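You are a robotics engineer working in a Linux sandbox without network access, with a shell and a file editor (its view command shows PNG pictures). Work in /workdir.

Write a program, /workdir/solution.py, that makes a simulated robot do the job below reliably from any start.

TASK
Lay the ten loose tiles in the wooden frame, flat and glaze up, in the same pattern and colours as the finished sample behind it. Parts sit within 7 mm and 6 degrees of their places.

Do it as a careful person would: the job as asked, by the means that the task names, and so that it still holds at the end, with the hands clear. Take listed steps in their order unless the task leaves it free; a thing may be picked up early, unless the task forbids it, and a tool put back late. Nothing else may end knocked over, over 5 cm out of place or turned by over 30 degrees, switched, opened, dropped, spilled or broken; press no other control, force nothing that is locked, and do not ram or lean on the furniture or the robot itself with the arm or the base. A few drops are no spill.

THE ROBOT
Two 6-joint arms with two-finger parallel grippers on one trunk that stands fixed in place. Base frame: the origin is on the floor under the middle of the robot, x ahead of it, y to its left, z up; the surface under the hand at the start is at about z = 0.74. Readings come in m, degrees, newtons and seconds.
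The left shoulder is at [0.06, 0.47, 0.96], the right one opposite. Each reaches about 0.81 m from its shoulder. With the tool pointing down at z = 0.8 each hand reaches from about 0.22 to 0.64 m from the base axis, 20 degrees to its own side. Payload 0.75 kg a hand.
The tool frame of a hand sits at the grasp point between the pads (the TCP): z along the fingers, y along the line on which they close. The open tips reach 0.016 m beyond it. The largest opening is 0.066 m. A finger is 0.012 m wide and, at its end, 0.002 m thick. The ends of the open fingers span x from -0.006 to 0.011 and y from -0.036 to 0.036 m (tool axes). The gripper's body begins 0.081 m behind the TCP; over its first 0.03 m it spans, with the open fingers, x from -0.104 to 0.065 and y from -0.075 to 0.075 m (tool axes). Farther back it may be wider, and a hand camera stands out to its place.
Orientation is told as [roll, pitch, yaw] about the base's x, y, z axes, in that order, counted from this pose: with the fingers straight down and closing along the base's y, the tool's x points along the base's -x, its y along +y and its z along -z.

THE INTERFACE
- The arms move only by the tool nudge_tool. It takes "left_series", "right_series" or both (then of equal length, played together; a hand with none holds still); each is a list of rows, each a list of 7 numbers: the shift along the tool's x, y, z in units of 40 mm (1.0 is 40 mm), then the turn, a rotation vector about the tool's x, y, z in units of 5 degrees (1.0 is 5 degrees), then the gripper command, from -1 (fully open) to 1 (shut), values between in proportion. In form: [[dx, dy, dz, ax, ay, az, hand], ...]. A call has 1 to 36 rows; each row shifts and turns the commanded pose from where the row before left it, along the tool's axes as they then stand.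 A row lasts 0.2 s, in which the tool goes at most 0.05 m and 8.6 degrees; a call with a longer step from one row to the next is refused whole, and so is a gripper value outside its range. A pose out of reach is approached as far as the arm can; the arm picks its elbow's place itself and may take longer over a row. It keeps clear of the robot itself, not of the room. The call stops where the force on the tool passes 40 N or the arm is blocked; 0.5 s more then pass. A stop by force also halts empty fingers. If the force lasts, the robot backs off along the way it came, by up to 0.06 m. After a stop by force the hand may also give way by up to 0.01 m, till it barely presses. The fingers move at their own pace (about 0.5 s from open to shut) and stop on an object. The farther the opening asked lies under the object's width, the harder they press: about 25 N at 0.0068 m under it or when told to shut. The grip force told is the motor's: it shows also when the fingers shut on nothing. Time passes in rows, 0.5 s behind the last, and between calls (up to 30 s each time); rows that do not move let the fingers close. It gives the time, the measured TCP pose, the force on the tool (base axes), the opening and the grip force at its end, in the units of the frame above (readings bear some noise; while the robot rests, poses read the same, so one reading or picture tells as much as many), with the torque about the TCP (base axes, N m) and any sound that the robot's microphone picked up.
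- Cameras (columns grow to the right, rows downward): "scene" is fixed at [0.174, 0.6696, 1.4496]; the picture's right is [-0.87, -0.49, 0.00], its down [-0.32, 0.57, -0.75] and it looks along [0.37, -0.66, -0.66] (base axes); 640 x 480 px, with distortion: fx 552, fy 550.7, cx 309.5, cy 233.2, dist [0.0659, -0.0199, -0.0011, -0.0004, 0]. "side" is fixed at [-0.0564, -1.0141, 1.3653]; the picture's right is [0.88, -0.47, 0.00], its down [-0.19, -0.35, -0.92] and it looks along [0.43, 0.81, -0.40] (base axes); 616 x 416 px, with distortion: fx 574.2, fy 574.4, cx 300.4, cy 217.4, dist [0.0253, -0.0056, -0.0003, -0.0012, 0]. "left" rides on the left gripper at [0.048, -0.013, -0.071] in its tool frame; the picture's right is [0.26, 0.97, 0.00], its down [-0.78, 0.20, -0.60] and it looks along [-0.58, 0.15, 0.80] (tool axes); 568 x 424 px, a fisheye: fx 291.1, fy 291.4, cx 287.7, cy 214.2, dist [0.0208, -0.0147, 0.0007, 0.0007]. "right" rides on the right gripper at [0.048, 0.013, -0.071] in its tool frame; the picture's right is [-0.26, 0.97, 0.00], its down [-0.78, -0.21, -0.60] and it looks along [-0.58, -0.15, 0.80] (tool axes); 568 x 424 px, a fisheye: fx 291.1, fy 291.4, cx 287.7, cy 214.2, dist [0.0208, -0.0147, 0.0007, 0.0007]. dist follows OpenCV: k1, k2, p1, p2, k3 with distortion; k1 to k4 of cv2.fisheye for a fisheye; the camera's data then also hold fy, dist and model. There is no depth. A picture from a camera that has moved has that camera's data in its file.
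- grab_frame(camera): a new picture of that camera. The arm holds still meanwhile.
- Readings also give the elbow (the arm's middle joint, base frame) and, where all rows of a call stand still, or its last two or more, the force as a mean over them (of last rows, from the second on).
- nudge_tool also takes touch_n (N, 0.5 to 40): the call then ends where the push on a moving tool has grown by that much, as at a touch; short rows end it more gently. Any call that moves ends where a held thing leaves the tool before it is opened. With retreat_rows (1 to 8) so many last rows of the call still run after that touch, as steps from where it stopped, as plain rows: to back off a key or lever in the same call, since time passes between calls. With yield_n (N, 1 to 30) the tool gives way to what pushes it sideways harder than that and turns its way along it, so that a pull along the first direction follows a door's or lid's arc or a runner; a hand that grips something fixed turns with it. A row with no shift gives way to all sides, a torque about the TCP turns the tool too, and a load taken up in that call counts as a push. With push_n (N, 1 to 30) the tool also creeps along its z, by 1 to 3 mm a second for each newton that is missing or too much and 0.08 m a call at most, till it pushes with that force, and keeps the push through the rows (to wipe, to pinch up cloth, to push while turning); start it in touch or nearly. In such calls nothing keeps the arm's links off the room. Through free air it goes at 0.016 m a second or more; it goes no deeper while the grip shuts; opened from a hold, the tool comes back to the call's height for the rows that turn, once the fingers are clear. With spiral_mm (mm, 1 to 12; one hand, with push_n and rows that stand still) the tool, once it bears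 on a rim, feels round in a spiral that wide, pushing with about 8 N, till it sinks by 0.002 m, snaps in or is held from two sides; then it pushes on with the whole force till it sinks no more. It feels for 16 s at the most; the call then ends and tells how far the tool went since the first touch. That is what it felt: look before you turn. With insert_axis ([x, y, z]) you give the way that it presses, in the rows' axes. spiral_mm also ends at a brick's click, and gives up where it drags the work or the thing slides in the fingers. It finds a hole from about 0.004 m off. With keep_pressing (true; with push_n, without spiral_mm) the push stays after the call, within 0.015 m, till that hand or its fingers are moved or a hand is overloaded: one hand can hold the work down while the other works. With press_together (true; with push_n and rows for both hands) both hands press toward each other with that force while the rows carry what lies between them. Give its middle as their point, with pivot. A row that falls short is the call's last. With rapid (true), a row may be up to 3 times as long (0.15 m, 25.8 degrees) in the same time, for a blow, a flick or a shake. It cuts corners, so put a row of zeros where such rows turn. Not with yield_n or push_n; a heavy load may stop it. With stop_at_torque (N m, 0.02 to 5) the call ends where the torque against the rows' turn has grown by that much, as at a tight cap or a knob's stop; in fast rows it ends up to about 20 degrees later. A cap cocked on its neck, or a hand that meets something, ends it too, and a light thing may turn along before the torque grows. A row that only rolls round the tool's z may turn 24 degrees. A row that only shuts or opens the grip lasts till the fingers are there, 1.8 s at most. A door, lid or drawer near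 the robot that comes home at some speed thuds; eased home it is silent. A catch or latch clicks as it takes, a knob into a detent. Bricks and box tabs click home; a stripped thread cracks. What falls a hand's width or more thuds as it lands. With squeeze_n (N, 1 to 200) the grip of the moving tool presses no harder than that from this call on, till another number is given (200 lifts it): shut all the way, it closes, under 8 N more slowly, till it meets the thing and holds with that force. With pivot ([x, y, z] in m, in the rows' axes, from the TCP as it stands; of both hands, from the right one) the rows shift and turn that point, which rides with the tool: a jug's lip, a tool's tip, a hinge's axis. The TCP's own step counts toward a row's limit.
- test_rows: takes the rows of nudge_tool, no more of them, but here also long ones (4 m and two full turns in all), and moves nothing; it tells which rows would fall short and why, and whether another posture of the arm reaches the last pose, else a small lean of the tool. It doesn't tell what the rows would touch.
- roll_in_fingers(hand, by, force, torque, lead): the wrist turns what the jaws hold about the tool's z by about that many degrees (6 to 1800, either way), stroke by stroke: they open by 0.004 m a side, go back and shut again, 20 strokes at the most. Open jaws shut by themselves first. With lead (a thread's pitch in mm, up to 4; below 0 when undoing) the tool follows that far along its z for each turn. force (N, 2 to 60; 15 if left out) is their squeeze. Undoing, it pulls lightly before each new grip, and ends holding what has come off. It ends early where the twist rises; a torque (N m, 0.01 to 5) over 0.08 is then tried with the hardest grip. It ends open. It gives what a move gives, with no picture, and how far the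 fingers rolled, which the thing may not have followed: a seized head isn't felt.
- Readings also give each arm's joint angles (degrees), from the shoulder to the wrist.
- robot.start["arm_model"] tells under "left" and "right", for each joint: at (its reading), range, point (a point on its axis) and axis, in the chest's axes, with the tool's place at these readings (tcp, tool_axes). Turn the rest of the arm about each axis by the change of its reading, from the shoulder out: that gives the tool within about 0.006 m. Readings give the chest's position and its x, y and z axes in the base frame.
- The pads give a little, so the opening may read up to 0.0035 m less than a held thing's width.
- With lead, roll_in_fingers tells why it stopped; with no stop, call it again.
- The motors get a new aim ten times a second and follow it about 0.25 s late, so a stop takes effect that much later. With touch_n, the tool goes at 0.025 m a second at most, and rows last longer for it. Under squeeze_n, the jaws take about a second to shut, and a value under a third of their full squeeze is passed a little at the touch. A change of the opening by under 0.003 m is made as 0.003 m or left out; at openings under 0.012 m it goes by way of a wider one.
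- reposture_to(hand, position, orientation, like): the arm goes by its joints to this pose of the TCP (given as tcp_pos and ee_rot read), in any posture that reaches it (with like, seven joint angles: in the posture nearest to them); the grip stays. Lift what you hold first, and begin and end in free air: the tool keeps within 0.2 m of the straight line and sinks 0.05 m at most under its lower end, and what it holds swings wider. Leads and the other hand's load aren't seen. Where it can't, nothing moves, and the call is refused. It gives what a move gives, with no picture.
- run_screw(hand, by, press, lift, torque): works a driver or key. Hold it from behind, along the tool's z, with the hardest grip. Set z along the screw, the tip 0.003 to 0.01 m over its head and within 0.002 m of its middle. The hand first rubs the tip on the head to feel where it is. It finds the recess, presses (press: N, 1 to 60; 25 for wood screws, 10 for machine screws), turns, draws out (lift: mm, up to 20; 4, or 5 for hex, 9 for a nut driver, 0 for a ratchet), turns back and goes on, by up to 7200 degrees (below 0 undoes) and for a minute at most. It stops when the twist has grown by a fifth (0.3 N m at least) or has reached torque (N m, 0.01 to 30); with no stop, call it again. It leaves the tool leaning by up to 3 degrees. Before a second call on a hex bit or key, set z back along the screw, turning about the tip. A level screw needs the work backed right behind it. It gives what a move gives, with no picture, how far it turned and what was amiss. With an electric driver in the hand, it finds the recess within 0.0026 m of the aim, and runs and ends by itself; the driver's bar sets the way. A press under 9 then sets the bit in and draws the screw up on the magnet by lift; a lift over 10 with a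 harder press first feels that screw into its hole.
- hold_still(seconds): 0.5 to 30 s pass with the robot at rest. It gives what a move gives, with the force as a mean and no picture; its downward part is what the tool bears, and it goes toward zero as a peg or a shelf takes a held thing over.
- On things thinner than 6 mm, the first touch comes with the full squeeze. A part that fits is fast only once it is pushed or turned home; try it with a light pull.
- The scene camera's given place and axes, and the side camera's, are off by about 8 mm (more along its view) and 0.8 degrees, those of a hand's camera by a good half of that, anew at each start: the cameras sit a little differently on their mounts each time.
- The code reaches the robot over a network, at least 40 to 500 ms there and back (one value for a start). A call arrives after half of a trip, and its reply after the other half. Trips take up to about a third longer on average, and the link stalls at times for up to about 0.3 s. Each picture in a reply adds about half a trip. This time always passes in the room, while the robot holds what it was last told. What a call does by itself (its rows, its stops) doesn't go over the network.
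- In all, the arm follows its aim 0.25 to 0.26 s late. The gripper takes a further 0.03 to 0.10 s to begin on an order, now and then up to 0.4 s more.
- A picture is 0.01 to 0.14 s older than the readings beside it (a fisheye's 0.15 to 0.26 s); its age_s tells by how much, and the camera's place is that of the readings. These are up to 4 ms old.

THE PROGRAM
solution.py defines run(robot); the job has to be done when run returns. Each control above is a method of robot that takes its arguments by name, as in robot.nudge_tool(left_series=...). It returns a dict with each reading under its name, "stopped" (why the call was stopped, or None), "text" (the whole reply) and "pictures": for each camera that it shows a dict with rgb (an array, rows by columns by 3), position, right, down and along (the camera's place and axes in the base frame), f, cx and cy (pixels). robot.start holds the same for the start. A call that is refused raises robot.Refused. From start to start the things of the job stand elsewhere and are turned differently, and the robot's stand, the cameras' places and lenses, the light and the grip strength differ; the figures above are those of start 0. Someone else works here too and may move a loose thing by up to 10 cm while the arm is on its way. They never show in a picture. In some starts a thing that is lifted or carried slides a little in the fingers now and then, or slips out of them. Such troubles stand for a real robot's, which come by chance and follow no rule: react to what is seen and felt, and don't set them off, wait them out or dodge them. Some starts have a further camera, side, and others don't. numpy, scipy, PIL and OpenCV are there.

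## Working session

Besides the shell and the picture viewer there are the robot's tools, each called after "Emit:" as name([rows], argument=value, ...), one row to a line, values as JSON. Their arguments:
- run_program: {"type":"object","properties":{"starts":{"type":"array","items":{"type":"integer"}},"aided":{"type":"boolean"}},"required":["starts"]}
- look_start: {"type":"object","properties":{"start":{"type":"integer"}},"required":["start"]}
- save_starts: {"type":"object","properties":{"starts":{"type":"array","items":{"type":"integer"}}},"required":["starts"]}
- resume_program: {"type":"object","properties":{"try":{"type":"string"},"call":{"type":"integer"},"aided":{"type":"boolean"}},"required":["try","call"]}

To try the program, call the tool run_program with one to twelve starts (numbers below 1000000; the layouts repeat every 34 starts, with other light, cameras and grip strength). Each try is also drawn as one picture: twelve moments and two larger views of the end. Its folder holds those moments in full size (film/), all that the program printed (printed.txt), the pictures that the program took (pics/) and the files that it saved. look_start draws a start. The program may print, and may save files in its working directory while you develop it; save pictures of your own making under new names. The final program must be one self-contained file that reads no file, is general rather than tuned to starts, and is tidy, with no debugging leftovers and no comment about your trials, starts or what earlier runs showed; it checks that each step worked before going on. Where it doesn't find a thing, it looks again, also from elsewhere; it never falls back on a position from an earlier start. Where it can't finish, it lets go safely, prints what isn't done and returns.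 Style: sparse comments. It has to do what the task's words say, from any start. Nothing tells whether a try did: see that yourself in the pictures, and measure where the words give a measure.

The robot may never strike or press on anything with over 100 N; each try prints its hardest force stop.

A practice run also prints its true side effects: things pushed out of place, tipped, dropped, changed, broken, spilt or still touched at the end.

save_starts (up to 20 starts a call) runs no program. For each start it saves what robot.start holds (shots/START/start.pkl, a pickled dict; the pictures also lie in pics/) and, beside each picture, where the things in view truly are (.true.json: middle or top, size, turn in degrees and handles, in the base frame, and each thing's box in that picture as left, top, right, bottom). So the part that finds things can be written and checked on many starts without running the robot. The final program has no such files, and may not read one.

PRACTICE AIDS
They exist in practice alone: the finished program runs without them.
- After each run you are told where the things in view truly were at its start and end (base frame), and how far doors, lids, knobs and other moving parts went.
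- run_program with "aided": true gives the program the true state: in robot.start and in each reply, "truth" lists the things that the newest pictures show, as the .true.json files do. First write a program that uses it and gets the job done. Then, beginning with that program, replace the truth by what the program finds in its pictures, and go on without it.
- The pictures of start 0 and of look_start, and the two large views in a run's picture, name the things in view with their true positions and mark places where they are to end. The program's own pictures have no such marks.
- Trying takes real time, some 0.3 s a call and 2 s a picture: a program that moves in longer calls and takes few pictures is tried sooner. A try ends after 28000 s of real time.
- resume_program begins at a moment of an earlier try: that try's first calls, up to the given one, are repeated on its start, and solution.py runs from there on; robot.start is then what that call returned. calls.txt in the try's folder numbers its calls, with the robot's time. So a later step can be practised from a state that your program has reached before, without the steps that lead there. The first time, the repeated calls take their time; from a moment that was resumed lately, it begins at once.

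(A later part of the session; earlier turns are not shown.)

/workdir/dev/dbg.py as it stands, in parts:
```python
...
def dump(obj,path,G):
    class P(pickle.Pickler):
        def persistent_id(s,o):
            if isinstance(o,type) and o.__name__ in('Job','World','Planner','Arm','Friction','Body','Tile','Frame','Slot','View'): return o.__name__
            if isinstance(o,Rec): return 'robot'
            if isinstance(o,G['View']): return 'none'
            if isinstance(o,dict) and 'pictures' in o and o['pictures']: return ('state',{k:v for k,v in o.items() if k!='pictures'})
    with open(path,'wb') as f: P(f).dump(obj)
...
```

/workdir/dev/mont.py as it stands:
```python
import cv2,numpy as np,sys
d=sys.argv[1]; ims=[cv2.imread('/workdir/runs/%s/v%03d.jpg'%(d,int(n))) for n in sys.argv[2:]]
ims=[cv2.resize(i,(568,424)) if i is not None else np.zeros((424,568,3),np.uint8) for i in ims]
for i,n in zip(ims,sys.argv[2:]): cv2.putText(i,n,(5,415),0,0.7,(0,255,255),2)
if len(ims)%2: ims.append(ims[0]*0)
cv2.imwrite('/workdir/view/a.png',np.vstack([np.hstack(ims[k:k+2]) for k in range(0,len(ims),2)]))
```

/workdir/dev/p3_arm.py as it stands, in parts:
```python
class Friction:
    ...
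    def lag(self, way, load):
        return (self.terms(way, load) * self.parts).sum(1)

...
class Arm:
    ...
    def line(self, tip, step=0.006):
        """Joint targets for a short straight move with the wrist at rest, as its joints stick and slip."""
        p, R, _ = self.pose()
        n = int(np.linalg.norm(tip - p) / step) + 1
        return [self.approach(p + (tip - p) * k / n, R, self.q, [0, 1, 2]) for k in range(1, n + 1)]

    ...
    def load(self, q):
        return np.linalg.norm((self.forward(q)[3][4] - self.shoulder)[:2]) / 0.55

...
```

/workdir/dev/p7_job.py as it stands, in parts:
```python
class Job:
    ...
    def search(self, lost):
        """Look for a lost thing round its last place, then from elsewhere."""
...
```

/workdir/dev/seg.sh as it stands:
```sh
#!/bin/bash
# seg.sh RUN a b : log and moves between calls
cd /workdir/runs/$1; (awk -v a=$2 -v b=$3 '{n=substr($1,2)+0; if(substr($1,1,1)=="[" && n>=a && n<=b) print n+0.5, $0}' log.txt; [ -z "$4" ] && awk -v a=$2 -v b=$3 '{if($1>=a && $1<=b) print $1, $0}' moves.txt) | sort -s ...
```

```bash
cd /workdir/dev; ./seg.sh 016_start13 40 60; for s in 10 9 3; do grep -B4 "not over" ../runs/016_start$s/log.txt | cut -c1-150 | head -24; done
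```

```text
40 l 1 dq [-0.21,-0.08,-0.32,0.0,0.0,0.0] miss [0.12,0.1,-0.25,0.1,0.0,-0.33] lag [0.09,2.12,1.19,0.1,0.26,0.02] mm [-0.31,-1.79,0.31] q5 -41
[41 77s]   look l fit 0.71 tip [75.9,73.0,18.3] Y1#1(73.9,73.2,18.8 y0.2 t0.9 fit0.49/6) true+(3.1,1.8,-0.8 y-0.2 t1)
[41 77s]   landing [78.5,78.5,5.0] lift 5.0 cost 0.13
42 l 1 dq [-0.28,0.08,-0.1,0.0,0.0,0.0] miss [0.2,0.44,-0.57,-0.06,-0.38,0.11] lag [0.23,0.42,0.71,0.04,-0.12,0.13] mm [-0.65,-1.51,-1.56] q5 -42
43 l 1 dq [-0.13,-0.27,0.25,0.0,0.0,0.0] miss [-0.04,0.27,-0.27,0.27,-0.01,-0.6] lag [0.06,2.49,-0.05,0.31,-0.13,-0.47] mm [0.06,-0.03,-1.85] q5 -42
[44 79s]   look l fit 0.71 tip [77.4,75.3,16.5] Y1#1(75.4,75.6,17.1 y0.7 t1.3 fit0.52/6) true+(3.6,1.4,-1.1 y0.3 t1)
[44 79s]   landing [78.5,78.5,5.0] lift 5.0 cost 0.13
45 l 0 dq [-0.05,1.02,-0.76,0.0,0.0,0.0] miss [0.02,-0.12,-0.15,-0.49,0.29,0.72] lag [0.08,0.21,0.79,-0.18,0.16,0.25] mm [1.8,-1.62,3.42] q5 -41
46 l 0 dq [-0.0,-0.01,0.52,0.0,0.0,0.0] miss [0.0,0.01,-0.52,-0.0,-0.0,0.2] lag [0.08,0.23,-0.52,-0.18,0.16,0.45] mm [1.78,-1.63,3.32] q5 -41
[47 82s]   look l fit 0.69 tip [79.1,73.4,13.0] Y1#1(77.4,73.8,13.3 y1.3 t1.1 fit0.52/8) true+(3.6,2.2,-1.3 y-0.3 t0)
[47 82s]   landing [78.5,78.5,5.0] lift 5.0 cost 0.12
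48 l 0 dq [-0.05,-0.03,0.54,0.0,0.0,0.0] miss [0.05,-0.6,0.55,0.32,0.02,-0.23] lag [0.13,1.71,0.03,0.13,0.18,0.23] mm [-1.35,-0.4,2.9] q5 -41
49 l 0 dq [-0.1,0.58,-0.6,0.0,0.0,0.0] miss [0.12,-0.32,0.12,-0.08,-0.1,-0.07] lag [0.25,-0.07,1.04,0.06,0.09,0.16] mm [-0.37,-1.05,2.99] q5 -41
[50 85s]   look l fit 0.69 tip [76.6,74.6,12.8] Y1#1(74.9,74.9,13.2 y1.0 t1.0 fit0.51/4) true+(4.1,2.1,-1.2 y0.0 t1)
[50 85s]   landing [78.5,78.5,5.0] lift 5.0 cost 0.15
51 l 0 dq [-0.42,0.63,-0.65,0.0,0.0,0.0] miss [0.38,-0.43,0.25,0.09,0.13,-0.03] lag [0.63,-0.5,1.3,0.14,0.21,0.13] mm [-2.4,-4.5,3.32] q5 -41
52 l 0 dq [-0.42,0.37,-0.15,0.0,0.0,0.0] miss [0.47,0.4,-1.24,0.02,-0.53,-0.07] lag [1.1,-0.1,0.05,0.16,-0.32,0.06] mm [-0.3,-5.8,3.15] q5 -42
[53 88s]   look l fit 0.66 tip [78.4,73.4,12.7] Y1#1(76.6,73.9,13.0 y1.7 t1.2 fit0.42/7) true+(2.1,3.5,-1.0 y0.3 t0)
[53 88s]   landing [78.9,78.8,5.0] lift 5.0 cost 0.15
54 l 0 dq [-0.43,0.23,0.04,0.0,0.0,0.0] miss [0.43,-0.25,0.25,-0.53,0.38,0.56] lag [1.53,-0.35,0.23,-0.36,0.06,0.62] mm [-1.89,-5.05,2.4] q5 -42
55 l 0 dq [-0.42,0.09,0.2,0.0,0.0,0.0] miss [0.44,-0.11,0.03,-0.22,0.18,0.2] lag [0.0,0.0,0.0,0.0,0.0,0.0] mm [-2.19,-5.03,1.59] q5 -41
[55 90s] UPSET the arm fell short
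[55 90s]   misfit [9.11,1.74]
[55 90s] RECOVER
56 l 1 dq [0.0,-3.75,2.5,0.0,0.0,0.0] miss [-2.08,1.31,-0.93,0.73,-0.56,-0.96] lag [0.0,0.0,0.0,0.0,0.0,0.0] mm [12.01,22.22,-10.92] q5 -42
[56 92s] UPSET the arm fell short
[56 92s] RECOVER
57 l 1 dq [0.0,-1.45,0.92,0.0,0.0,0.0] miss [0.02,-2.2,-0.03,0.36,-0.09,-0.25] lag [0.02,-0.14,-0.08,0.36,-0.09,-0.25] mm [3.59,-4.03,25.72] q5 -42
[59 95s]   look l fit 0.76 tip [92.4,93.8,58.5] Y1#1(91.7,94.4,59.0 y4.0 t4.1 fit0.62/7) true+(1.3,0.6,-5.0 y-1.0 t4)
[59 95s] SET the yellow tile at row 1,column 1 slot [78.0,78.0,5.0] hold [0.12,0.6,-0.83] gap 48.8
60 l 1 dq [1.16,1.94,-2.02,6.1,-0.52,-7.18] miss [-0.02,1.14,-0.79,0.04,-0.42,0.01] lag [0.01,0.33,0.07,0.07,-0.3,-0.02] mm [-0.22,1.34,-8.61] q5 -43
[253 338s]   landing [17.0, -52.0, 5.0] lift 2.0 cost 2.38
[256 341s]   look r fit 0.61 tip [15.4, -85.8, 16.5] G2#3(16.3,-49.9,20.1 y89.6 t2.4 fit0.28/27) true+(-1.3,-1.1,-6.1 y2.4 t7)
[256 341s]   landing [7.5, -52.0, 5.0] lift 2.0 cost 2.94
[259 344s]   look r fit 0.61 tip [8.9, -85.0, 17.0] G2#3(9.9,-48.9,20.3 y89.6 t2.0 fit0.34/25) true+(-0.9,-2.1,-6.3 y2.4 t7)
[259 344s] UPSET the tile is not over its place
--
[267 351s]   landing [18.5, -52.0, 5.0] lift 2.0 cost 2.37
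[271 355s]   look r fit 0.61 tip [19.7, -83.5, 23.9] G2#3(20.1,-47.7,24.2 y90.1 t1.0 fit0.31/25) true+(-1.1,-1.3,-3.2 y1.9 t6)
[271 355s]   landing [18.5, -52.0, 5.0] lift 2.0 cost 1.89
[274 357s]   look r fit 0.63 tip [16.9, -87.5, 18.2] G2#3(16.8,-53.0,14.8 y91.1 t6.0 fit0.59/22) true+(0.2,0.0,0.2 y-0.1 t7)
[274 357s] UPSET the tile is not over its place
--
[282 365s]   landing [13.5, -52.0, 5.0] lift 2.0 cost 2.8
[286 369s]   look r fit 0.62 tip [16.7, -86.3, 23.8] G2#3(17.4,-48.9,23.8 y89.5 t0.7 fit0.38/26) true+(-0.4,-3.1,-2.8 y2.5 t7)
[286 369s]   landing [12.5, -52.0, 5.0] lift 2.0 cost 2.11
[289 371s]   look r fit 0.64 tip [13.2, -87.8, 23.9] G2#3(12.4,-52.3,20.0 y91.7 t7.6 fit0.63/21) true+(0.6,-0.7,1.0 y0.3 t8)
[289 371s] UPSET the tile is not over its place
--
[297 379s]   landing [18.0, -52.0, 5.0] lift 2.0 cost 2.36
[300 381s]   look r fit 0.61 tip [15.7, -86.3, 17.3] G2#3(17.0,-50.4,20.5 y88.9 t2.2 fit0.35/26) true+(-1.0,-1.6,-6.5 y2.1 t6)
[300 381s]   landing [8.0, -52.0, 5.0] lift 2.0 cost 2.98
[304 385s]   look r fit 0.61 tip [7.8, -87.0, 17.3] G2#3(9.0,-50.8,21.2 y89.2 t2.7 fit0.33/27) true+(-2.0,-2.2,-8.2 y2.8 t9)
[304 385s] UPSET the tile is not over its place
[133 230s]   landing [25.0, -52.5, 5.0] lift 12.0 cost 0.27
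[136 233s]   look r fit 0.67 tip [21.3, -63.4, 17.8] G2#5(23.0,-50.3,23.4 y89.3 t2.9 fit0.42/41) true+(-2.0,-0.7,-5.4 y2.7 t6)
[136 233s]   landing [25.0, -52.5, 5.0] lift 15.0 cost 0.46
[139 235s]   look r fit 0.67 tip [21.5, -62.8, 15.0] G2#5(23.5,-49.5,21.6 y88.7 t3.9 fit0.40/41) true+(-2.5,-1.5,-6.6 y3.3 t6)
[139 235s] UPSET the tile is not over its place
--
[146 243s]   landing [20.5, -52.5, 5.0] lift 8.0 cost 1.91
[150 247s]   look r fit 0.61 tip [19.5, -64.8, 15.8] G2#5(21.5,-46.8,22.3 y88.3 t5.3 fit0.36/43) true+(-2.5,-6.2,-7.3 y4.7 t11)
[150 247s]   landing [3.5, -52.5, 5.0] lift 6.5 cost 3.46
[154 252s]   look r fit 0.66 tip [1.3, -68.3, 13.0] G2#5(0.4,-55.2,11.0 y94.5 t7.4 fit0.60/43) true+(-0.4,-0.8,2.0 y0.5 t9)
[154 252s] UPSET the tile is not over its place
--
[165 263s]   landing [25.0, -52.5, 5.0] lift 8.0 cost 0.24
[168 266s]   look r fit 0.71 tip [24.7, -60.2, 23.9] G2#5(25.1,-47.8,23.9 y90.0 t1.3 fit0.62/46) true+(-0.1,0.8,1.1 y0.0 t1)
[168 266s]   landing [25.0, -52.5, 5.0] lift 8.0 cost 0.24
[171 269s]   look r fit 0.67 tip [18.4, -63.1, 6.7] G2#5(18.7,-51.0,6.7 y90.3 t1.6 fit0.67/44) true+(-0.7,0.0,0.3 y-0.3 t2)
[171 269s] UPSET the tile is not over its place
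[205 303s]   landing [46.5, -26.5, 5.0] lift 8.0 cost 2.99
[208 305s]   look r fit 0.72 tip [39.8, -27.6, 7.9] B1#6(45.0,-28.6,8.5 y0.5 t1.7 fit0.44/6) true+(-1.0,0.6,0.5 y-0.5 t2)
[208 305s]   landing [46.5, -27.5, 5.0] lift 8.0 cost 3.0
[211 308s]   look r fit 0.71 tip [41.7, -25.7, 10.1] B1#6(48.2,-27.2,10.5 y1.6 t2.2 fit0.40/10) true+(-2.2,1.2,0.5 y-1.6 t1)
[211 308s] UPSET the tile is not over its place
--
[226 322s]   landing [45.0, -27.5, 5.0] lift 8.5 cost 3.2
[228 324s]   look r fit 0.71 tip [40.2, -27.1, 12.4] B1#6(46.0,-28.4,12.7 y-0.3 t0.7 fit0.56/6) true+(-2.0,0.4,1.3 y-1.7 t2)
[228 324s]   landing [44.0, -27.5, 5.0] lift 7.5 cost 3.1
[231 326s]   look r fit 0.74 tip [38.6, -21.5, 17.5] B1#6(43.1,-21.7,18.4 y-0.2 t0.9 fit0.53/5) true+(-1.1,-0.3,0.6 y-1.8 t2)
[231 326s] UPSET the tile is not over its place
--
[315 425s]   landing [26.5, -52.0, 5.0] lift 8.5 cost 0.22
[319 429s]   look r fit 0.64 tip [24.0, -63.8, 15.0] G2#3(24.3,-50.0,15.7 y-90.0 t0.6 fit0.40/25) true+(-0.3,-1.0,0.3 y-0.0 t1)
[319 429s]   landing [27.0, -52.0, 5.0] lift 8.0 cost 0.19
[322 432s]   look r fit 0.65 tip [19.9, -65.8, 5.2] G2#3(20.2,-51.3,6.2 y-90.4 t0.5 fit0.72/23) true+(-0.2,-1.7,-0.2 y0.4 t1)
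[322 432s] UPSET the tile is not over its place
```

```bash
cd /workdir/dev; ./seg.sh 016_start3 312 323; ./seg.sh 016_start9 166 172; ./seg.sh 016_start3 226 231;  python3 mont.py 016_start10 253 256 271 274
```

```text
312 r 1 dq [0.0,-6.4,3.42,0.0,0.0,0.0] miss [0.11,0.16,0.39,0.12,-0.29,-0.18] lag [0.07,2.0,0.34,0.11,-0.35,0.07] mm [-3.32,-1.25,-4.24] q5 -35
[313 419s]   look r fit 0.42 tip [83.8,-268.3,34.8] G2#3(96.8,-271.6,35.8 y166.2 t2.1 fit0.37/27) true+(0.2,0.6,0.2 y-0.2 t2)
[313 419s] SET the green tile at row 2,column 3 slot [26.0,-52.0,5.0] hold [-10.69,0.16,8.25] gap 49.2
314 r 1 dq [0.05,17.71,-37.63,-84.67,93.35,18.24] miss [0.23,-0.17,1.12,-0.46,-0.55,-0.05] lag [0.12,-0.11,1.96,-0.29,-0.73,-0.16] mm [-3.22,-0.92,-5.57] q5 58
[315 425s]   look r fit 0.68 tip [22.2,-64.4,33.0] G2#3(22.6,-50.8,33.7 y-90.3 t1.9 fit0.40/26) true+(0.4,-1.2,0.3 y0.3 t2)
[315 425s]   landing [26.5,-52.0,5.0] lift 8.5 cost 0.22
316 r 1 dq [-0.21,0.57,1.82,2.46,-2.68,-3.87] miss [-0.02,0.32,-0.06,-0.26,-0.19,-0.03] lag [0.27,0.24,0.59,-0.37,-0.05,0.11] mm [0.41,-1.12,-3.67] q5 55
317 r 1 dq [0.1,0.11,-0.15,0.0,0.0,0.0] miss [-0.05,0.31,-0.87,-0.26,0.2,0.5] lag [-0.03,0.49,0.67,-0.62,0.15,0.61] mm [2.38,0.34,1.26] q5 55
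318 r 1 dq [0.08,-0.21,0.6,0.0,0.0,0.0] miss [-0.07,0.24,-0.01,0.25,-0.13,-0.79] lag [-0.07,2.55,0.16,-0.38,0.02,-0.18] mm [0.32,-0.32,-2.16] q5 55
[319 429s]   look r fit 0.64 tip [24.0,-63.8,15.0] G2#3(24.3,-50.0,15.7 y-90.0 t0.6 fit0.40/25) true+(-0.3,-1.0,0.3 y-0.0 t1)
[319 429s]   landing [27.0,-52.0,5.0] lift 8.0 cost 0.19
320 r 0 dq [0.01,0.35,-0.2,0.0,0.0,0.0] miss [-0.0,-0.38,0.31,0.53,-0.26,-0.43] lag [-0.08,0.11,1.36,0.15,-0.24,-0.62] mm [0.54,1.27,3.52] q5 55
321 r 0 dq [-0.07,0.29,0.06,0.0,0.0,0.0] miss [0.08,0.24,0.63,-0.29,-0.04,0.4] lag [0.3,0.35,0.77,-0.14,-0.28,-0.22] mm [-3.68,-1.82,-7.07] q5 54
[322 432s]   look r fit 0.65 tip [19.9,-65.8,5.2] G2#3(20.2,-51.3,6.2 y-90.4 t0.5 fit0.72/23) true+(-0.2,-1.7,-0.2 y0.4 t1)
[322 432s] UPSET the tile is not over its place
[322 432s]   misfit [5.93,0.41]
[322 432s] RECOVER
323 r 1 dq [-0.0,-4.71,3.09,0.0,0.0,0.0] miss [0.05,0.14,-0.03,-0.53,0.37,0.52] lag [0.34,2.45,0.05,-0.67,0.09,0.31] mm [-1.66,-1.18,-2.57] q5 55
166 r 1 dq [0.02,-0.12,0.64,0.0,0.0,0.0] miss [-0.02,0.03,0.25,0.02,-0.12,-0.05] lag [-0.17,2.31,-1.19,-0.5,0.58,0.21] mm [-0.61,-0.55,-1.72] q5 67
167 r 1 dq [0.02,-0.11,-0.1,0.0,0.0,0.0] miss [0.13,0.12,-1.23,-0.28,0.57,0.52] lag [-0.04,2.41,-1.6,-0.79,1.14,0.73] mm [2.1,2.14,5.16] q5 68
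[168 266s]   look r fit 0.71 tip [24.7,-60.2,23.9] G2#5(25.1,-47.8,23.9 y90.0 t1.3 fit0.62/46) true+(-0.1,0.8,1.1 y0.0 t1)
[168 266s]   landing [25.0,-52.5,5.0] lift 8.0 cost 0.24
169 r 0 dq [-0.06,0.96,0.07,0.0,0.0,0.0] miss [0.07,0.62,-0.56,0.1,-0.09,-0.07] lag [0.05,0.84,-2.18,-0.69,1.05,0.66] mm [0.27,1.3,-3.38] q5 68
170 r 0 dq [-0.09,-0.68,0.69,0.0,0.0,0.0] miss [0.08,0.19,0.81,0.22,-0.3,-0.43] lag [0.13,2.47,-1.37,-0.47,0.75,0.23] mm [-3.51,-0.4,-6.29] q5 67
[171 269s]   look r fit 0.67 tip [18.4,-63.1,6.7] G2#5(18.7,-51.0,6.7 y90.3 t1.6 fit0.67/44) true+(-0.7,0.0,0.3 y-0.3 t2)
[171 269s] UPSET the tile is not over its place
[171 269s]   misfit [7.57,0.35]
[171 269s] RECOVER
172 r 1 dq [-0.0,-4.56,2.99,0.0,0.0,0.0] miss [-0.02,0.35,-0.41,-0.12,0.09,-0.03] lag [0.11,2.47,-1.67,-0.59,0.84,0.21] mm [0.75,-0.16,-1.58] q5 68
[226 322s]   look r fit 0.74 tip [42.1,-26.5,15.8] B1#6(46.1,-26.4,17.0 y-0.1 t0.4 fit0.52/5) true+(-1.1,-0.6,-0.0 y-1.9 t2)
[226 322s]   landing [45.0,-27.5,5.0] lift 8.5 cost 3.2
227 r 0 dq [0.14,0.14,0.29,0.0,0.0,0.0] miss [-0.02,0.16,-0.38,0.03,-0.31,0.08] lag [-0.19,0.41,0.12,0.17,-0.2,0.07] mm [0.44,-0.43,0.28] q5 -54
[228 324s]   look r fit 0.71 tip [40.2,-27.1,12.4] B1#6(46.0,-28.4,12.7 y-0.3 t0.7 fit0.56/6) true+(-2.0,0.4,1.3 y-1.7 t2)
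[228 324s]   landing [44.0,-27.5,5.0] lift 7.5 cost 3.1
229 r 0 dq [0.24,-0.12,0.23,0.0,0.0,0.0] miss [0.11,0.12,0.17,-0.1,0.01,0.15] lag [-0.08,1.93,0.29,0.08,-0.2,0.22] mm [-1.38,0.12,-2.38] q5 -54
230 r 0 dq [-0.1,-0.12,-0.14,0.0,0.0,0.0] miss [0.08,0.01,-0.96,0.45,-0.1,-0.58] lag [0.17,1.94,0.39,0.53,-0.29,-0.36] mm [0.84,3.75,5.31] q5 -55
[231 326s]   look r fit 0.74 tip [38.6,-21.5,17.5] B1#6(43.1,-21.7,18.4 y-0.2 t0.9 fit0.53/5) true+(-1.1,-0.3,0.6 y-1.8 t2)
[231 326s] UPSET the tile is not over its place
[231 326s]   misfit [37.6,0.2]
[231 326s] RECOVER
```

View /workdir/view/a.png

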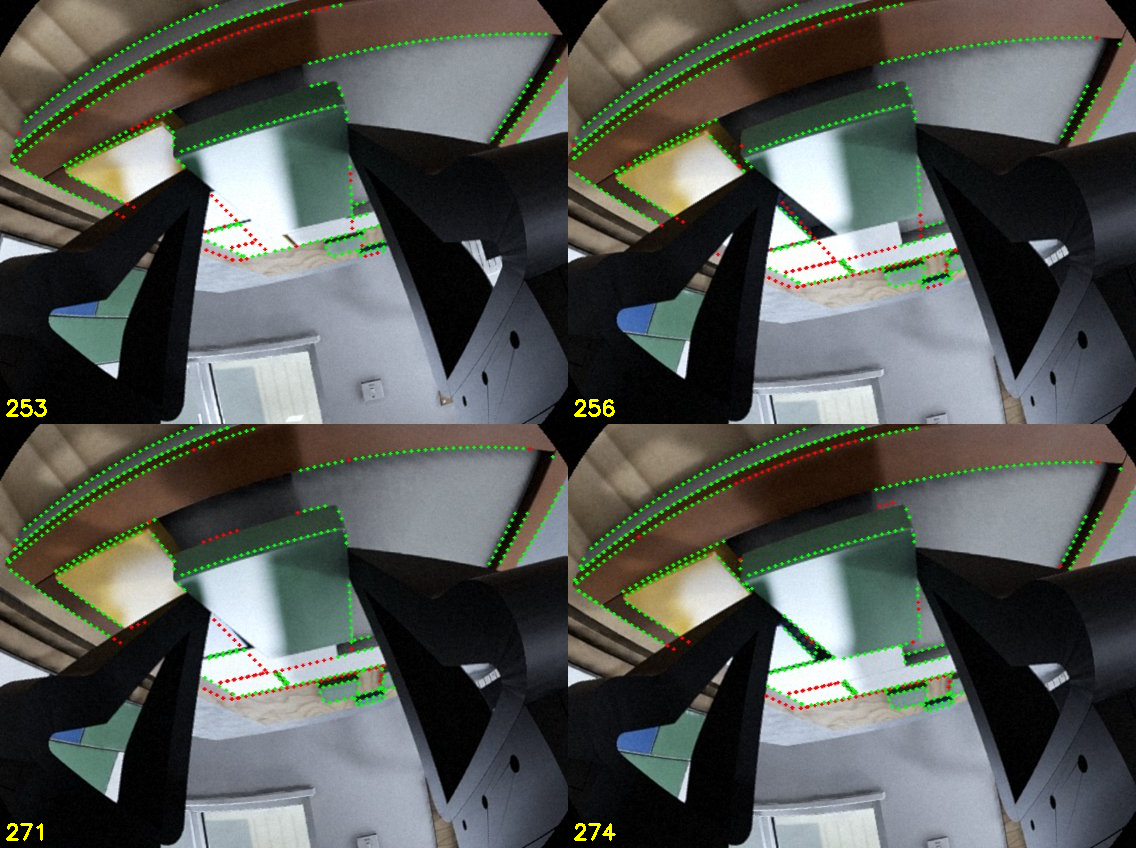

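```bash
cd /workdir/dev; cat > fr1.py <<'E'
import glob,re,json,numpy as np,cv2,pickle
D=[]
for ri,run in enumerate(sorted(glob.glob('/workdir/runs/01[56]_start*'))):
    prev={}
    for l in open(run+'/moves.txt'):
        w=l.split(); n,a,free=int(w[0]),w[1],int(w[2]); dq,miss,lag,mm=[np.array(json.loads(x)) for x in re.findall(r'\[[^\]]*\]',l)]; q5=float(w[-1])
        if not lag.any(): prev.pop(a,None); continue
        if a in prev and n-prev[a]['n']<=2:
            p=prev[a]; D.append(dict(run=ri,a=a,n=n,free=free,dq=dq,miss=miss,lag=lag,lag0=p['lag'],mm=mm,q5=q5,dQ=dq+miss,dC=dq+miss-lag+p['lag'],pdq=p['dq']))
        prev[a]=dict(n=n,lag=lag,dq=dq)
pickle.dump(D,open('fr.pkl','wb'))
S=[d for d in D if np.abs(d['dq'][3:]).max()<0.01 and np.abs(d['dq']).max()<2.5]
print(len(D),len(S))
mm=np.array([d['mm'] for d in S]); print('mm rms',mm.std(0),np.percentile(np.linalg.norm(mm,axis=1),[50,75,90,97,99]))
print('miss rms',np.array([d['miss'] for d in S]).std(0))
def plot(xs,ys,cs,lim,title):
    im=np.full((420,420,3),255,np.uint8); f=lambda v:int(210+v/lim*205)
    for t in np.arange(-int(lim),int(lim)+1): cv2.line(im,(f(t),0),(f(t),420),(220,)*3); cv2.line(im,(0,f(t)),(420,f(t)),(220,)*3)
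    cv2.line(im,(0,420),(420,0),(150,)*3)
    for x,y,c in zip(xs,ys,cs): cv2.circle(im,(f(x),f(-y)),1,(255,0,0) if c>0.5 else (0,0,255) if c<-0.5 else (0,150,0),-1)
    cv2.putText(im,title,(5,15),0,.5,(0,0,0)); return im
A=lambda k,j:np.array([d[k][j] for d in S])
ims=[plot(A('dC',j),A('dQ',j),A('dC',1),l,'dQ vs dC j%d'%(j+1)) for j,l in((0,1.5),(1,4),(2,3))]
ims+=[plot(A('dq',j),A('miss',j),A('dC',1),l,'miss vs dq j%d'%(j+1)) for j,l in((0,1.5),(1,2),(2,2))]
cv2.imwrite('/workdir/view/a.png',np.vstack([np.hstack(ims[:3]),np.hstack(ims[3:])]))
E
python3 fr1.py
```

```text
4066 2601
mm rms [1.24043252 1.29697716 1.72443662] [1.60850863 2.47234706 3.80947503 5.87973639 7.2691884 ]
miss rms [0.11694378 0.19242358 0.3783106  0.52049855 0.25620587 0.56096204]
```

View /workdir/view/a.png

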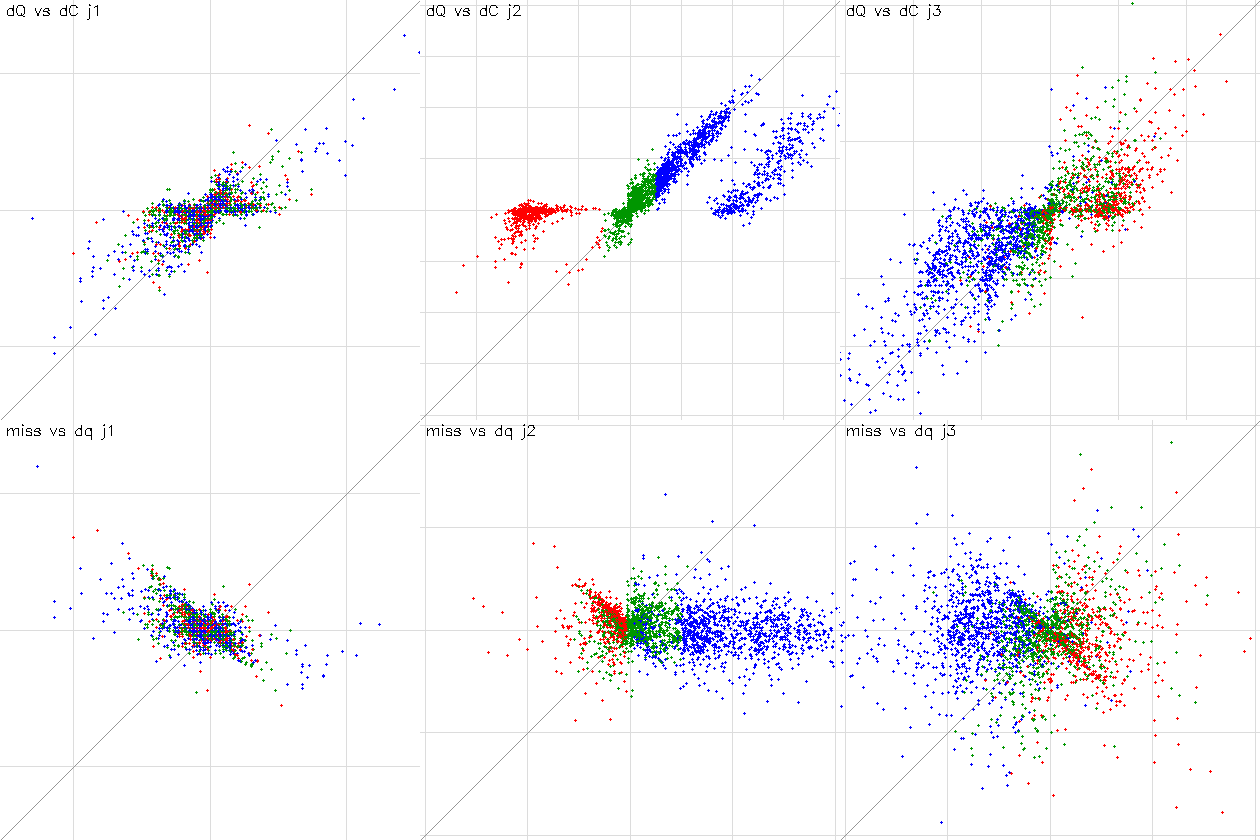

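```bash
cd /workdir/dev; cat > fr2.py <<'E'
import glob,re,json,numpy as np,pickle
per=np.arange(0.25,8,0.002)
for j,k in ((0,0),(1,1),(2,3),(3,4),(4,5)):
    tot=np.zeros(len(per)); m=0
    for run in sorted(glob.glob('/workdir/runs/01[56]_start*')):
        for h in('left','right'):
            q=[json.loads(re.search(h+r'_joint angles: (\[[^\]]*\])',l).group(1))[k] for l in open(run+'/replies.txt') if h+'_series' in l]
            q=np.array(q)
            if len(q)<80: continue
            q=q[1:][np.abs(np.diff(q))>1.5]
            tot+=np.abs(np.exp(2j*np.pi*q[None]/per[:,None]).sum(1))**2/len(q); m+=1
    tot/=m; i=np.argsort(-tot*(per<3))[:3]; print(j+1,per[i],tot[i].round(2))
D=pickle.load(open('fr.pkl','rb'))
S=[d for d in D if np.abs(d['dq'][3:]).max()<0.01 and np.abs(d['dq']).max()<2.5]
import collections
for key,g in sorted(collections.Counter((d['run'],d['a']) for d in S).items()):
    s=[d for d in S if (d['run'],d['a'])==key]
    if len(s)>40: print(key,len(s),np.array([d['miss'] for d in s]).std(0).round(2),np.percentile([np.linalg.norm(d['mm']) for d in s],[50,90]).round(1))
E
python3 fr2.py
```

```text
1 [2.732 2.73  2.734] [1.87 1.87 1.87]
2 [2.5   2.502 2.498] [1.98 1.98 1.97]
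3 [1.746 1.748 1.744] [1.84 1.84 1.81]
4 [2.1   2.098 2.102] [1.95 1.94 1.93]
5 [2.76  2.758 2.762] [2.13 2.12 2.12]
(0, 'l') 79 [0.12 0.14 0.25 0.31 0.21 0.37] [1.3 3. ]
(0, 'r') 87 [0.09 0.16 0.32 0.56 0.23 0.59] [1.5 3. ]
(1, 'l') 117 [0.09 0.16 0.25 0.39 0.18 0.45] [1.5 3.1]
(1, 'r') 129 [0.09 0.15 0.42 0.64 0.29 0.68] [1.7 4.2]
(2, 'l') 117 [0.12 0.16 0.31 0.34 0.27 0.41] [2. 4.]
(2, 'r') 77 [0.11 0.14 0.33 0.39 0.24 0.43] [1.7 3.8]
(3, 'l') 74 [0.11 0.15 0.27 0.53 0.26 0.53] [1.6 3. ]
(3, 'r') 92 [0.09 0.28 0.61 0.52 0.35 0.58] [1.6 4.8]
(4, 'l') 102 [0.1  0.24 0.38 0.58 0.23 0.64] [1.7 3.9]
(4, 'r') 88 [0.1  0.17 0.33 0.57 0.23 0.62] [1.6 2.9]
(6, 'l') 99 [0.11 0.2  0.36 0.51 0.22 0.57] [1.8 4.2]
(6, 'r') 74 [0.11 0.19 0.3  0.46 0.25 0.53] [1.5 4.1]
(7, 'l') 87 [0.1  0.17 0.34 0.56 0.28 0.56] [1.4 3.6]
(7, 'r') 79 [0.09 0.15 0.28 0.6  0.25 0.67] [1.4 3.3]
(8, 'l') 101 [0.13 0.19 0.34 0.45 0.21 0.49] [1.6 4.1]
(8, 'r') 129 [0.13 0.2  0.38 0.77 0.27 0.78] [1.7 4.2]
(9, 'l') 86 [0.08 0.17 0.32 0.52 0.22 0.53] [1.5 2.5]
(9, 'r') 84 [0.08 0.16 0.37 0.31 0.22 0.34] [1.5 5.2]
(10, 'l') 98 [0.11 0.22 0.4  0.74 0.27 0.79] [1.9 3.7]
(10, 'r') 108 [0.12 0.25 0.48 0.6  0.28 0.63] [1.8 4.9]
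(11, 'l') 95 [0.14 0.21 0.42 0.41 0.24 0.49] [1.9 4.6]
(11, 'r') 97 [0.24 0.21 0.46 0.6  0.3  0.65] [1.9 4.3]
(12, 'l') 66 [0.12 0.2  0.34 0.23 0.24 0.31] [1.5 2.7]
(12, 'r') 69 [0.08 0.26 0.5  0.48 0.24 0.5 ] [1.3 3.8]
(13, 'l') 87 [0.1  0.18 0.39 0.49 0.27 0.56] [1.4 3.2]
(13, 'r') 99 [0.12 0.16 0.29 0.52 0.27 0.55] [1.2 3.2]
(14, 'l') 84 [0.13 0.17 0.32 0.41 0.23 0.47] [1.9 3.7]
(14, 'r') 96 [0.12 0.22 0.44 0.29 0.3  0.33] [1.7 4. ]
```

```bash
cd /workdir/dev; cat > fr3.py <<'E'
import numpy as np,pickle
D=pickle.load(open('fr.pkl','rb'))
S=[d for d in D if np.abs(d['dq'][3:]).max()<0.01 and np.abs(d['dq']).max()<6]
for j in (0,1,2):
  print('joint',j+1)
  for lo,hi in((0,0.03),(0.03,0.1),(0.1,0.2),(0.2,0.3),(0.3,0.5),(0.5,0.8),(0.8,1.3),(1.3,2),(2,6)):
    out=[]
    for rev in (0,1):
        s=[d for d in S if lo<=abs(d['dq'][j])<hi and (d['dq'][j]*d['pdq'][j]<0)==rev]
        if len(s)<5: out.append(' '*50); continue
        m=np.array([d['miss'][j]*np.sign(d['dq'][j]+1e-9) for d in s]); dc=np.array([d['dC'][j]*np.sign(d['dq'][j]+1e-9) for d in s])
        out.append('n%4d mean %5.2f rms %.2f p95 %.2f dC %5.2f stuck %.2f'%(len(s),m.mean(),np.sqrt((m**2).mean()),np.percentile(abs(m),95),dc.mean(),np.mean([abs(d['dQ'][j])<0.07 for d in s])))
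    print('  %.2f-%.2f'%(lo,hi),' | '.join(out))
E
python3 fr3.py
```

```text
joint 1
  0.00-0.03 n 335 mean  0.01 rms 0.06 p95 0.13 dC  0.01 stuck 0.85 | n 143 mean -0.03 rms 0.05 p95 0.08 dC  0.02 stuck 0.94
  0.03-0.10 n 748 mean -0.02 rms 0.06 p95 0.11 dC  0.06 stuck 0.75 | n 312 mean -0.04 rms 0.06 p95 0.11 dC  0.18 stuck 0.89
  0.10-0.20 n 503 mean -0.06 rms 0.10 p95 0.17 dC  0.11 stuck 0.51 | n 264 mean -0.06 rms 0.11 p95 0.17 dC  0.41 stuck 0.55
  0.20-0.30 n 153 mean -0.09 rms 0.14 p95 0.26 dC  0.20 stuck 0.27 | n  85 mean -0.09 rms 0.15 p95 0.27 dC  0.49 stuck 0.26
  0.30-0.50 n 143 mean -0.16 rms 0.23 p95 0.43 dC  0.35 stuck 0.23 | n  50 mean -0.12 rms 0.16 p95 0.35 dC  0.52 stuck 0.08
  0.50-0.80 n  57 mean -0.16 rms 0.23 p95 0.47 dC  0.63 stuck 0.05 | n  35 mean -0.24 rms 0.28 p95 0.48 dC  0.80 stuck 0.03
  0.80-1.30 n  48 mean -0.24 rms 0.34 p95 0.71 dC  1.01 stuck 0.02 | n  15 mean -0.17 rms 0.27 p95 0.48 dC  1.19 stuck 0.00
  1.30-2.00                                                    |                                                   
  2.00-6.00                                                    |                                                   
joint 2
  0.00-0.03 n  88 mean  0.04 rms 0.11 p95 0.28 dC  0.01 stuck 0.61 | n  58 mean -0.12 rms 0.19 p95 0.44 dC  0.02 stuck 0.45
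  0.03-0.10 n 221 mean  0.07 rms 0.15 p95 0.33 dC  0.15 stuck 0.38 | n 196 mean -0.02 rms 0.12 p95 0.25 dC  1.72 stuck 0.72
  0.10-0.20 n 246 mean  0.03 rms 0.15 p95 0.31 dC  0.21 stuck 0.28 | n 241 mean -0.07 rms 0.17 p95 0.29 dC  1.90 stuck 0.61
  0.20-0.30 n 151 mean  0.03 rms 0.20 p95 0.40 dC  0.26 stuck 0.17 | n 132 mean -0.11 rms 0.22 p95 0.34 dC  1.91 stuck 0.50
  0.30-0.50 n 200 mean  0.02 rms 0.20 p95 0.40 dC  0.45 stuck 0.05 | n 110 mean -0.11 rms 0.30 p95 0.49 dC  2.11 stuck 0.27
  0.50-0.80 n 289 mean  0.01 rms 0.19 p95 0.40 dC  0.66 stuck 0.00 | n  63 mean -0.08 rms 0.30 p95 0.55 dC  2.42 stuck 0.02
  0.80-1.30 n 215 mean  0.00 rms 0.19 p95 0.34 dC  1.02 stuck 0.00 | n  94 mean -0.08 rms 0.29 p95 0.61 dC  2.75 stuck 0.00
  1.30-2.00 n 221 mean -0.03 rms 0.17 p95 0.32 dC  1.58 stuck 0.00 | n 104 mean -0.05 rms 0.22 p95 0.45 dC  3.24 stuck 0.00
  2.00-6.00 n 128 mean -0.13 rms 0.29 p95 0.55 dC  3.50 stuck 0.00 | n 137 mean -0.20 rms 0.32 p95 0.58 dC  5.57 stuck 0.00
joint 3
  0.00-0.03 n  62 mean  0.06 rms 0.24 p95 0.50 dC  0.01 stuck 0.40 | n  42 mean -0.13 rms 0.32 p95 0.82 dC  0.02 stuck 0.45
  0.03-0.10 n 114 mean  0.09 rms 0.22 p95 0.52 dC  0.06 stuck 0.38 | n 147 mean  0.04 rms 0.33 p95 0.72 dC  0.69 stuck 0.34
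  0.10-0.20 n 191 mean  0.09 rms 0.30 p95 0.66 dC  0.15 stuck 0.27 | n 192 mean  0.07 rms 0.33 p95 0.72 dC  0.81 stuck 0.34
  0.20-0.30 n 156 mean  0.07 rms 0.30 p95 0.63 dC  0.28 stuck 0.20 | n 178 mean -0.00 rms 0.35 p95 0.73 dC  0.87 stuck 0.26
  0.30-0.50 n 262 mean  0.06 rms 0.33 p95 0.63 dC  0.38 stuck 0.09 | n 289 mean  0.02 rms 0.43 p95 0.90 dC  0.95 stuck 0.18
  0.50-0.80 n 230 mean  0.00 rms 0.39 p95 0.76 dC  0.64 stuck 0.03 | n 257 mean -0.05 rms 0.46 p95 0.86 dC  1.22 stuck 0.08
  0.80-1.30 n 175 mean  0.09 rms 0.47 p95 0.83 dC  0.94 stuck 0.01 | n 180 mean -0.00 rms 0.47 p95 1.03 dC  1.61 stuck 0.02
  1.30-2.00 n  54 mean -0.08 rms 0.43 p95 0.75 dC  1.60 stuck 0.00 | n  42 mean -0.04 rms 0.63 p95 1.35 dC  1.93 stuck 0.02
  2.00-6.00 n 158 mean -0.06 rms 0.39 p95 0.79 dC  2.92 stuck 0.00 | n 165 mean -0.10 rms 0.39 p95 0.76 dC  3.93 stuck 0.00
```

```bash
cd /workdir/dev; ./seg.sh 016_start6 262 300 | grep -v " l 1 \| r 1 "; ./seg.sh 016_start24 480 586 x | grep -v "look\|landing"
```

```text
[263 379s]   look r fit 0.60 tip [44.7,-26.9,36.3] B1#0(78.1,-24.6,5.0 y-2.3 t0.0 fit0.55/28) true+(-0.1,-0.4,0.0 y0.3 t0)
[263 379s] PUSH right B1#0(78.1,-24.6,5.0 y-2.3 t0.0 fit0.55/28) true+(-0.1,-0.4,0.0 y0.3 t0) az37 lean47 cost 0.35 dir88 len2.7 at [-0.0,-25.0,0.3]
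[265 381s]   look r fit 0.64 tip [75.2,-60.2,40.3] B1#0(78.2,-24.1,5.0 y-2.3 t0.0 fit0.67/38) true+(-0.2,-0.9,0.0 y0.3 t0)
269 r 0 dq [-0.16,1.34,-0.84,0.0,0.0,0.0] miss [0.18,-0.16,0.15,-1.1,-0.21,1.4] lag [0.09,-0.13,-0.12,-0.13,0.67,0.4] mm [-0.36,0.98,1.32] q5 18
270 r 0 dq [-0.08,0.12,-0.02,0.0,0.0,0.0] miss [-0.0,0.06,-0.1,0.07,-0.33,-0.14] lag [0.09,-0.07,-0.23,-0.07,0.34,0.26] mm [0.97,0.73,0.86] q5 18
[271 388s]   look r fit 0.61 tip [75.8,-58.3,6.0] B1#0(77.7,-23.7,5.0 y-2.1 t0.0 fit0.64/25) true+(0.3,-1.3,0.0 y0.1 t0)
272 r 0 dq [0.57,0.82,-1.3,0.0,0.0,0.0] miss [-0.08,-0.14,0.21,-0.08,-0.01,-0.08] lag [-0.22,-0.21,-0.02,-0.15,0.34,0.18] mm [0.21,-1.17,0.25] q5 18
273 r 0 dq [0.08,0.25,-0.39,0.0,0.0,0.0] miss [-0.1,0.22,-0.63,0.01,0.51,0.03] lag [-0.32,0.01,-0.66,-0.14,0.85,0.21] mm [1.53,-0.26,0.59] q5 18
[275 392s]   look r fit 0.65 tip [75.4,-51.7,36.2] B1#0(78.8,-20.0,5.0 y-0.1 t0.0 fit0.66/38) true+(-0.8,-1.0,0.0 y0.1 t0)
[275 392s] PUSH right B1#0(78.8,-20.0,5.0 y-0.1 t0.0 fit0.66/38) true+(-0.8,-1.0,0.0 y0.1 t0) az39 lean47 cost 0.35 dir-19 len23.0 at [-25.0,-15.0,0.3]
[277 394s]   look r fit 0.65 tip [42.2,-32.6,39.6] B1#0(78.7,-20.2,5.0 y0.0 t0.0 fit0.62/27) true+(-0.7,-0.8,0.0 y-0.0 t0)
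281 r 0 dq [0.04,1.17,-0.91,0.0,0.0,0.0] miss [-0.03,-0.48,0.83,0.3,-0.66,-0.17] lag [-0.03,-0.48,0.63,0.77,-0.0,-0.77] mm [-0.73,-0.64,1.6] q5 15
282 r 0 dq [0.0,0.39,-0.43,0.0,0.0,0.0] miss [-0.0,0.32,-0.66,-0.03,0.4,0.07] lag [-0.03,-0.16,-0.02,0.74,0.39,-0.7] mm [1.06,0.77,-0.22] q5 16
[283 400s]   look r fit 0.71 tip [44.4,-33.7,4.5] B1#0(78.8,-20.3,5.0 y-0.0 t0.0 fit0.41/7) true+(-0.8,-0.7,0.0 y0.0 t0)
284 r 0 dq [-1.26,1.39,-2.47,0.0,0.0,0.0] miss [1.2,-0.08,-0.05,-1.36,0.66,1.44] lag [1.21,-0.24,-0.16,-0.62,1.05,0.74] mm [-9.44,9.63,-0.4] q5 16
285 r 0 dq [-1.87,1.46,-2.53,0.0,0.0,0.0] miss [1.62,0.11,-0.27,1.29,-0.08,-1.03] lag [1.61,-0.13,-0.34,0.67,0.97,-0.29] mm [-12.46,17.45,0.84] q5 16
286 r 0 dq [-1.72,-0.11,0.29,0.0,0.0,0.0] miss [1.74,-0.11,0.19,-1.21,-0.4,0.91] lag [1.72,1.57,-0.39,-0.54,0.57,0.62] mm [-12.45,16.33,1.08] q5 16
[288 409s]   look r fit 0.42 tip [57.0,-27.9,39.5] B1#0(89.3,-15.9,5.0 y3.1 t0.0 fit0.55/25) true+(-11.0,-5.8,0.0 y-3.1 t0)
[288 409s] SEARCH Y1#8(83.7,84.0,5.0 y0.6 t0.0 fit0.49/12)LOST true+(-4.9,-5.7,0.0 y-0.6 t0)
[291 421s]   look l fit 0.59 tip [-24.6,136.6,132.0]
[291 421s]   -> Y1#8(78.6,80.0,5.0 y-0.4 t0.0 fit0.49/12) true+(0.2,-1.7,0.0 y0.4 t0)
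[291 421s] PUSH right B1#0(89.2,-15.9,5.0 y3.1 t0.0 fit0.00/0) true+(-10.9,-5.8,0.0 y-3.1 t0) az37 lean47 cost 0.97 dir114 len23.0 at [-15.0,-25.0,0.3]
[294 434s]   look r fit 0.49 tip [74.7,-52.5,39.8] B1#0(80.2,-21.2,5.0 y0.3 t0.0 fit0.61/38) true+(-2.0,-0.6,0.0 y-0.3 t0)
[294 434s] UPSET the tile lies otherwise than thought
[294 434s] RECOVER
[296 436s]   look r fit 0.57 tip [74.3,-52.5,40.0]
[296 436s] PICK right Y1#9(-60.6,-354.0,-7.0 y84.0 t0.0 fit0.00/0) true+(-7.7,2.2,0.0 y-2.0 t0) az-4 lean47 cost 0.66 pt [0.0,5.5,0.0] open 66.0
[298 442s]   look r fit 0.62 tip [-65.0,-354.5,40.0] Y1#9(-62.8,-353.8,-7.0 y82.5 t0.0 fit0.48/21) true+(-5.5,2.0,0.0 y-0.5 t0)
[480 548s]   misfit [2.04,0.11]
[480 548s] PUSH left G2#1(-24.2,3.3,5.0 y88.8 t0.0 fit0.75/22) true+(0.2,-1.3,0.0 y0.2 t0) az-20 lean47 cost 0.46 dir-1 len2.7 at [-16.35,25.0,0.3]
[490 562s] SEARCH G2#4(-77.2,54.6,5.0 y90.2 t0.0 fit0.12/12)LOST true+(0.2,-1.6,0.0 y-0.2 t0)
[492 565s]   -> G2#4(-77.6,53.1,5.0 y90.1 t0.0 fit0.12/12) true+(0.6,-0.1,0.0 y-0.1 t0)
[492 565s] PICK left B1#0(-44.6,352.9,-7.0 y4.7 t0.0 fit0.72/12) true+(-0.4,-2.9,0.0 y0.3 t0) az-85 lean41 cost 0.26 pt [0.0,0.0,0.0] open 66.0
[501 580s] SET the blue tile at row 4,column 3 slot [-78.0,-26.0,5.0] hold [-0.33,0.1,0.09] gap 48.6
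[528 603s]   misfit [2.6,0.0]
[528 603s] PUSH right G2#6(27.3,-51.1,5.0 y87.5 t0.0 fit0.81/16) true+(-0.3,-0.9,0.0 y0.5 t0) az38 lean47 cost 0.7 dir-3 len4.1 at [-15.9,25.0,0.3]
[539 623s] PUSH right G2#6(28.1,-49.0,5.0 y88.5 t0.0 fit0.36/16) true+(0.9,-1.0,0.0 y1.5 t0) az38 lean47 cost 0.21 dir-1 len2.7 at [-16.04,25.0,0.3]
[550 633s] PUSH right G2#6(27.8,-47.2,5.0 y88.9 t0.0 fit0.33/17) true+(1.2,-0.8,0.0 y1.1 t0) az38 lean47 cost 0.21 dir-1 len2.7 at [-16.81,25.0,0.3]
[562 645s] PUSH right G2#6(26.4,-47.3,5.0 y88.7 t0.0 fit0.42/17) true+(2.6,-0.7,0.0 y1.3 t0) az38 lean47 cost 0.21 dir-1 len3.9 at [-17.03,25.0,0.3]
[573 656s] PUSH right G2#6(26.1,-46.5,5.0 y88.6 t0.0 fit0.44/17) true+(2.1,-1.0,0.0 y1.4 t0) az38 lean47 cost 0.21 dir-1 len4.5 at [-17.91,25.0,0.3]
[584 666s] PICK right W2#9(-92.9,-239.0,-7.0 y92.5 t0.0 fit0.00/0) true+(2.7,1.5,0.0 y0.5 t0) az93 lean35 cost 0.19 pt [0.0,0.0,0.0] open 66.0
```

```bash
cd /workdir/dev; ./seg.sh 016_start2 298 308 x; ./seg.sh 016_start11 160 171 x;  ./seg.sh 016_start11 296 307 x; python3 - <<'E'
import cv2,numpy as np
fs=['016_start2/v300','016_start2/v303','016_start11/v166','016_start11/v302']
import os
ims=[cv2.imread('/workdir/runs/%s.jpg'%f) if os.path.exists('/workdir/runs/%s.jpg'%f) else np.zeros((424,568,3),np.uint8) for f in fs]
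cv2.imwrite('/workdir/view/a.png',np.vstack([np.hstack(ims[:2]),np.hstack(ims[2:])]))
E
```

```text
[298 520s]   look r fit 0.65 tip [26.2,-84.1,41.0] G2#7(26.6,-52.8,8.7 y89.6 t1.8 PROP fit0.39/29) true+(-0.6,-0.2,-0.7 y1.4 t4)
[298 520s]   misfit [3.84,0.44]
[298 520s] PUSH right G2#7(26.6,-52.8,8.7 y89.6 t1.8 PROP fit0.39/29) true+(-0.6,-0.2,-0.7 y1.4 t4) az36 lean14 cost 0.83 dir90 len5.2 at [-50.9,0.0,0.3]
[300 524s]   look r fit 0.64 tip [18.8,-117.5,40.1] G2#7(25.9,-53.4,10.6 y90.5 t1.7 PROP fit0.59/31) true+(0.1,0.4,-2.6 y0.5 t4)
[304 530s] UPSET something has moved
[304 530s]   look r fit 0.58 tip [20.0,-118.3,12.0] G2#7(25.7,-53.9,10.4 y90.9 t2.6 PROP fit0.61/11) true+(0.3,0.9,-2.4 y0.1 t4)
[304 530s] RECOVER
[305 533s] SEARCH frame(0.0,0.0,0.0 y0.0 t0.0 fit0.02/13)LOST
[308 545s]   -> frame(0.0,0.0,0.0 y0.0 t0.0 fit0.02/13)
[308 545s] PUSH right G2#7(25.7,-53.9,10.4 y90.9 t2.6 PROP fit0.61/11) true+(0.3,0.9,-2.4 y0.1 t4) az10 lean47 cost 0.69 dir91 len15.0 at [-50.8,-0.1,0.3]
[161 232s]   look r fit 0.73 tip [53.4,-11.3,6.7] W2#5(57.5,23.3,8.2 y-179.5 t3.3 PROP fit0.81/23) true+(-1.5,-1.3,0.8 y-0.5 t4)
[165 236s]   look r fit 0.63 tip [57.0,-3.1,38.6] W2#5(57.1,27.6,8.4 y-179.4 t4.6 PROP fit0.79/19) true+(-0.1,-0.6,0.6 y1.4 t4)
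[165 236s] PUSH right W2#5(57.1,27.6,8.4 y-179.4 t4.6 PROP fit0.79/19) true+(-0.1,-0.6,0.6 y1.4 t4) az40 lean47 cost 0.57 dir90 len15.0 at [0.38,24.99,0.32]
[167 238s] UPSET something has moved
[167 238s]   look r fit 0.64 tip [52.9,-7.6,34.9] W2#5(57.4,28.1,8.3 y-179.2 t4.5 PROP fit0.82/20) true+(-0.4,-1.1,0.7 y1.2 t4)
[167 238s] RECOVER
[168 240s] SEARCH frame(0.0,0.0,0.0 y0.0 t0.0 fit0.21/39)LOST
[171 252s]   -> frame(0.0,0.0,0.0 y0.0 t0.0 fit0.21/39)
[171 252s] PUSH left W2#5(57.4,28.1,8.3 y-179.2 t4.5 PROP fit0.82/20) true+(-0.4,-1.1,0.7 y1.2 t4) az-40 lean47 cost 1.01 dir90 len15.0 at [0.37,24.99,0.31]
[297 409s]   look r fit 0.54 tip [68.9,-76.3,15.7] Y1#9(72.5,-77.1,16.7 y89.4 t0.7 fit0.40/11) true+(6.5,0.1,0.3 y0.6 t1)
[297 409s]   landing [78.5,-78.0,5.0] lift 8.5 cost 0.42
[300 412s]   look r fit 0.57 tip [71.4,-75.6,16.8] Y1#9(75.0,-76.4,17.8 y89.7 t1.1 fit0.45/10) true+(7.0,0.4,0.2 y0.3 t1)
[300 412s]   landing [78.5,-78.0,5.0] lift 8.5 cost 0.42
[303 414s] UPSET something has moved
[303 414s]   look r fit 0.59 tip [72.9,-75.6,13.4] Y1#9(76.5,-76.4,14.3 y89.6 t1.0 fit0.43/10) true+(7.5,0.4,0.7 y0.4 t1)
[303 414s]   misfit [9.61,0.39]
[303 414s] RECOVER
[304 416s] SEARCH frame(0.0,0.0,0.0 y0.0 t0.0 fit0.05/7)LOST
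```

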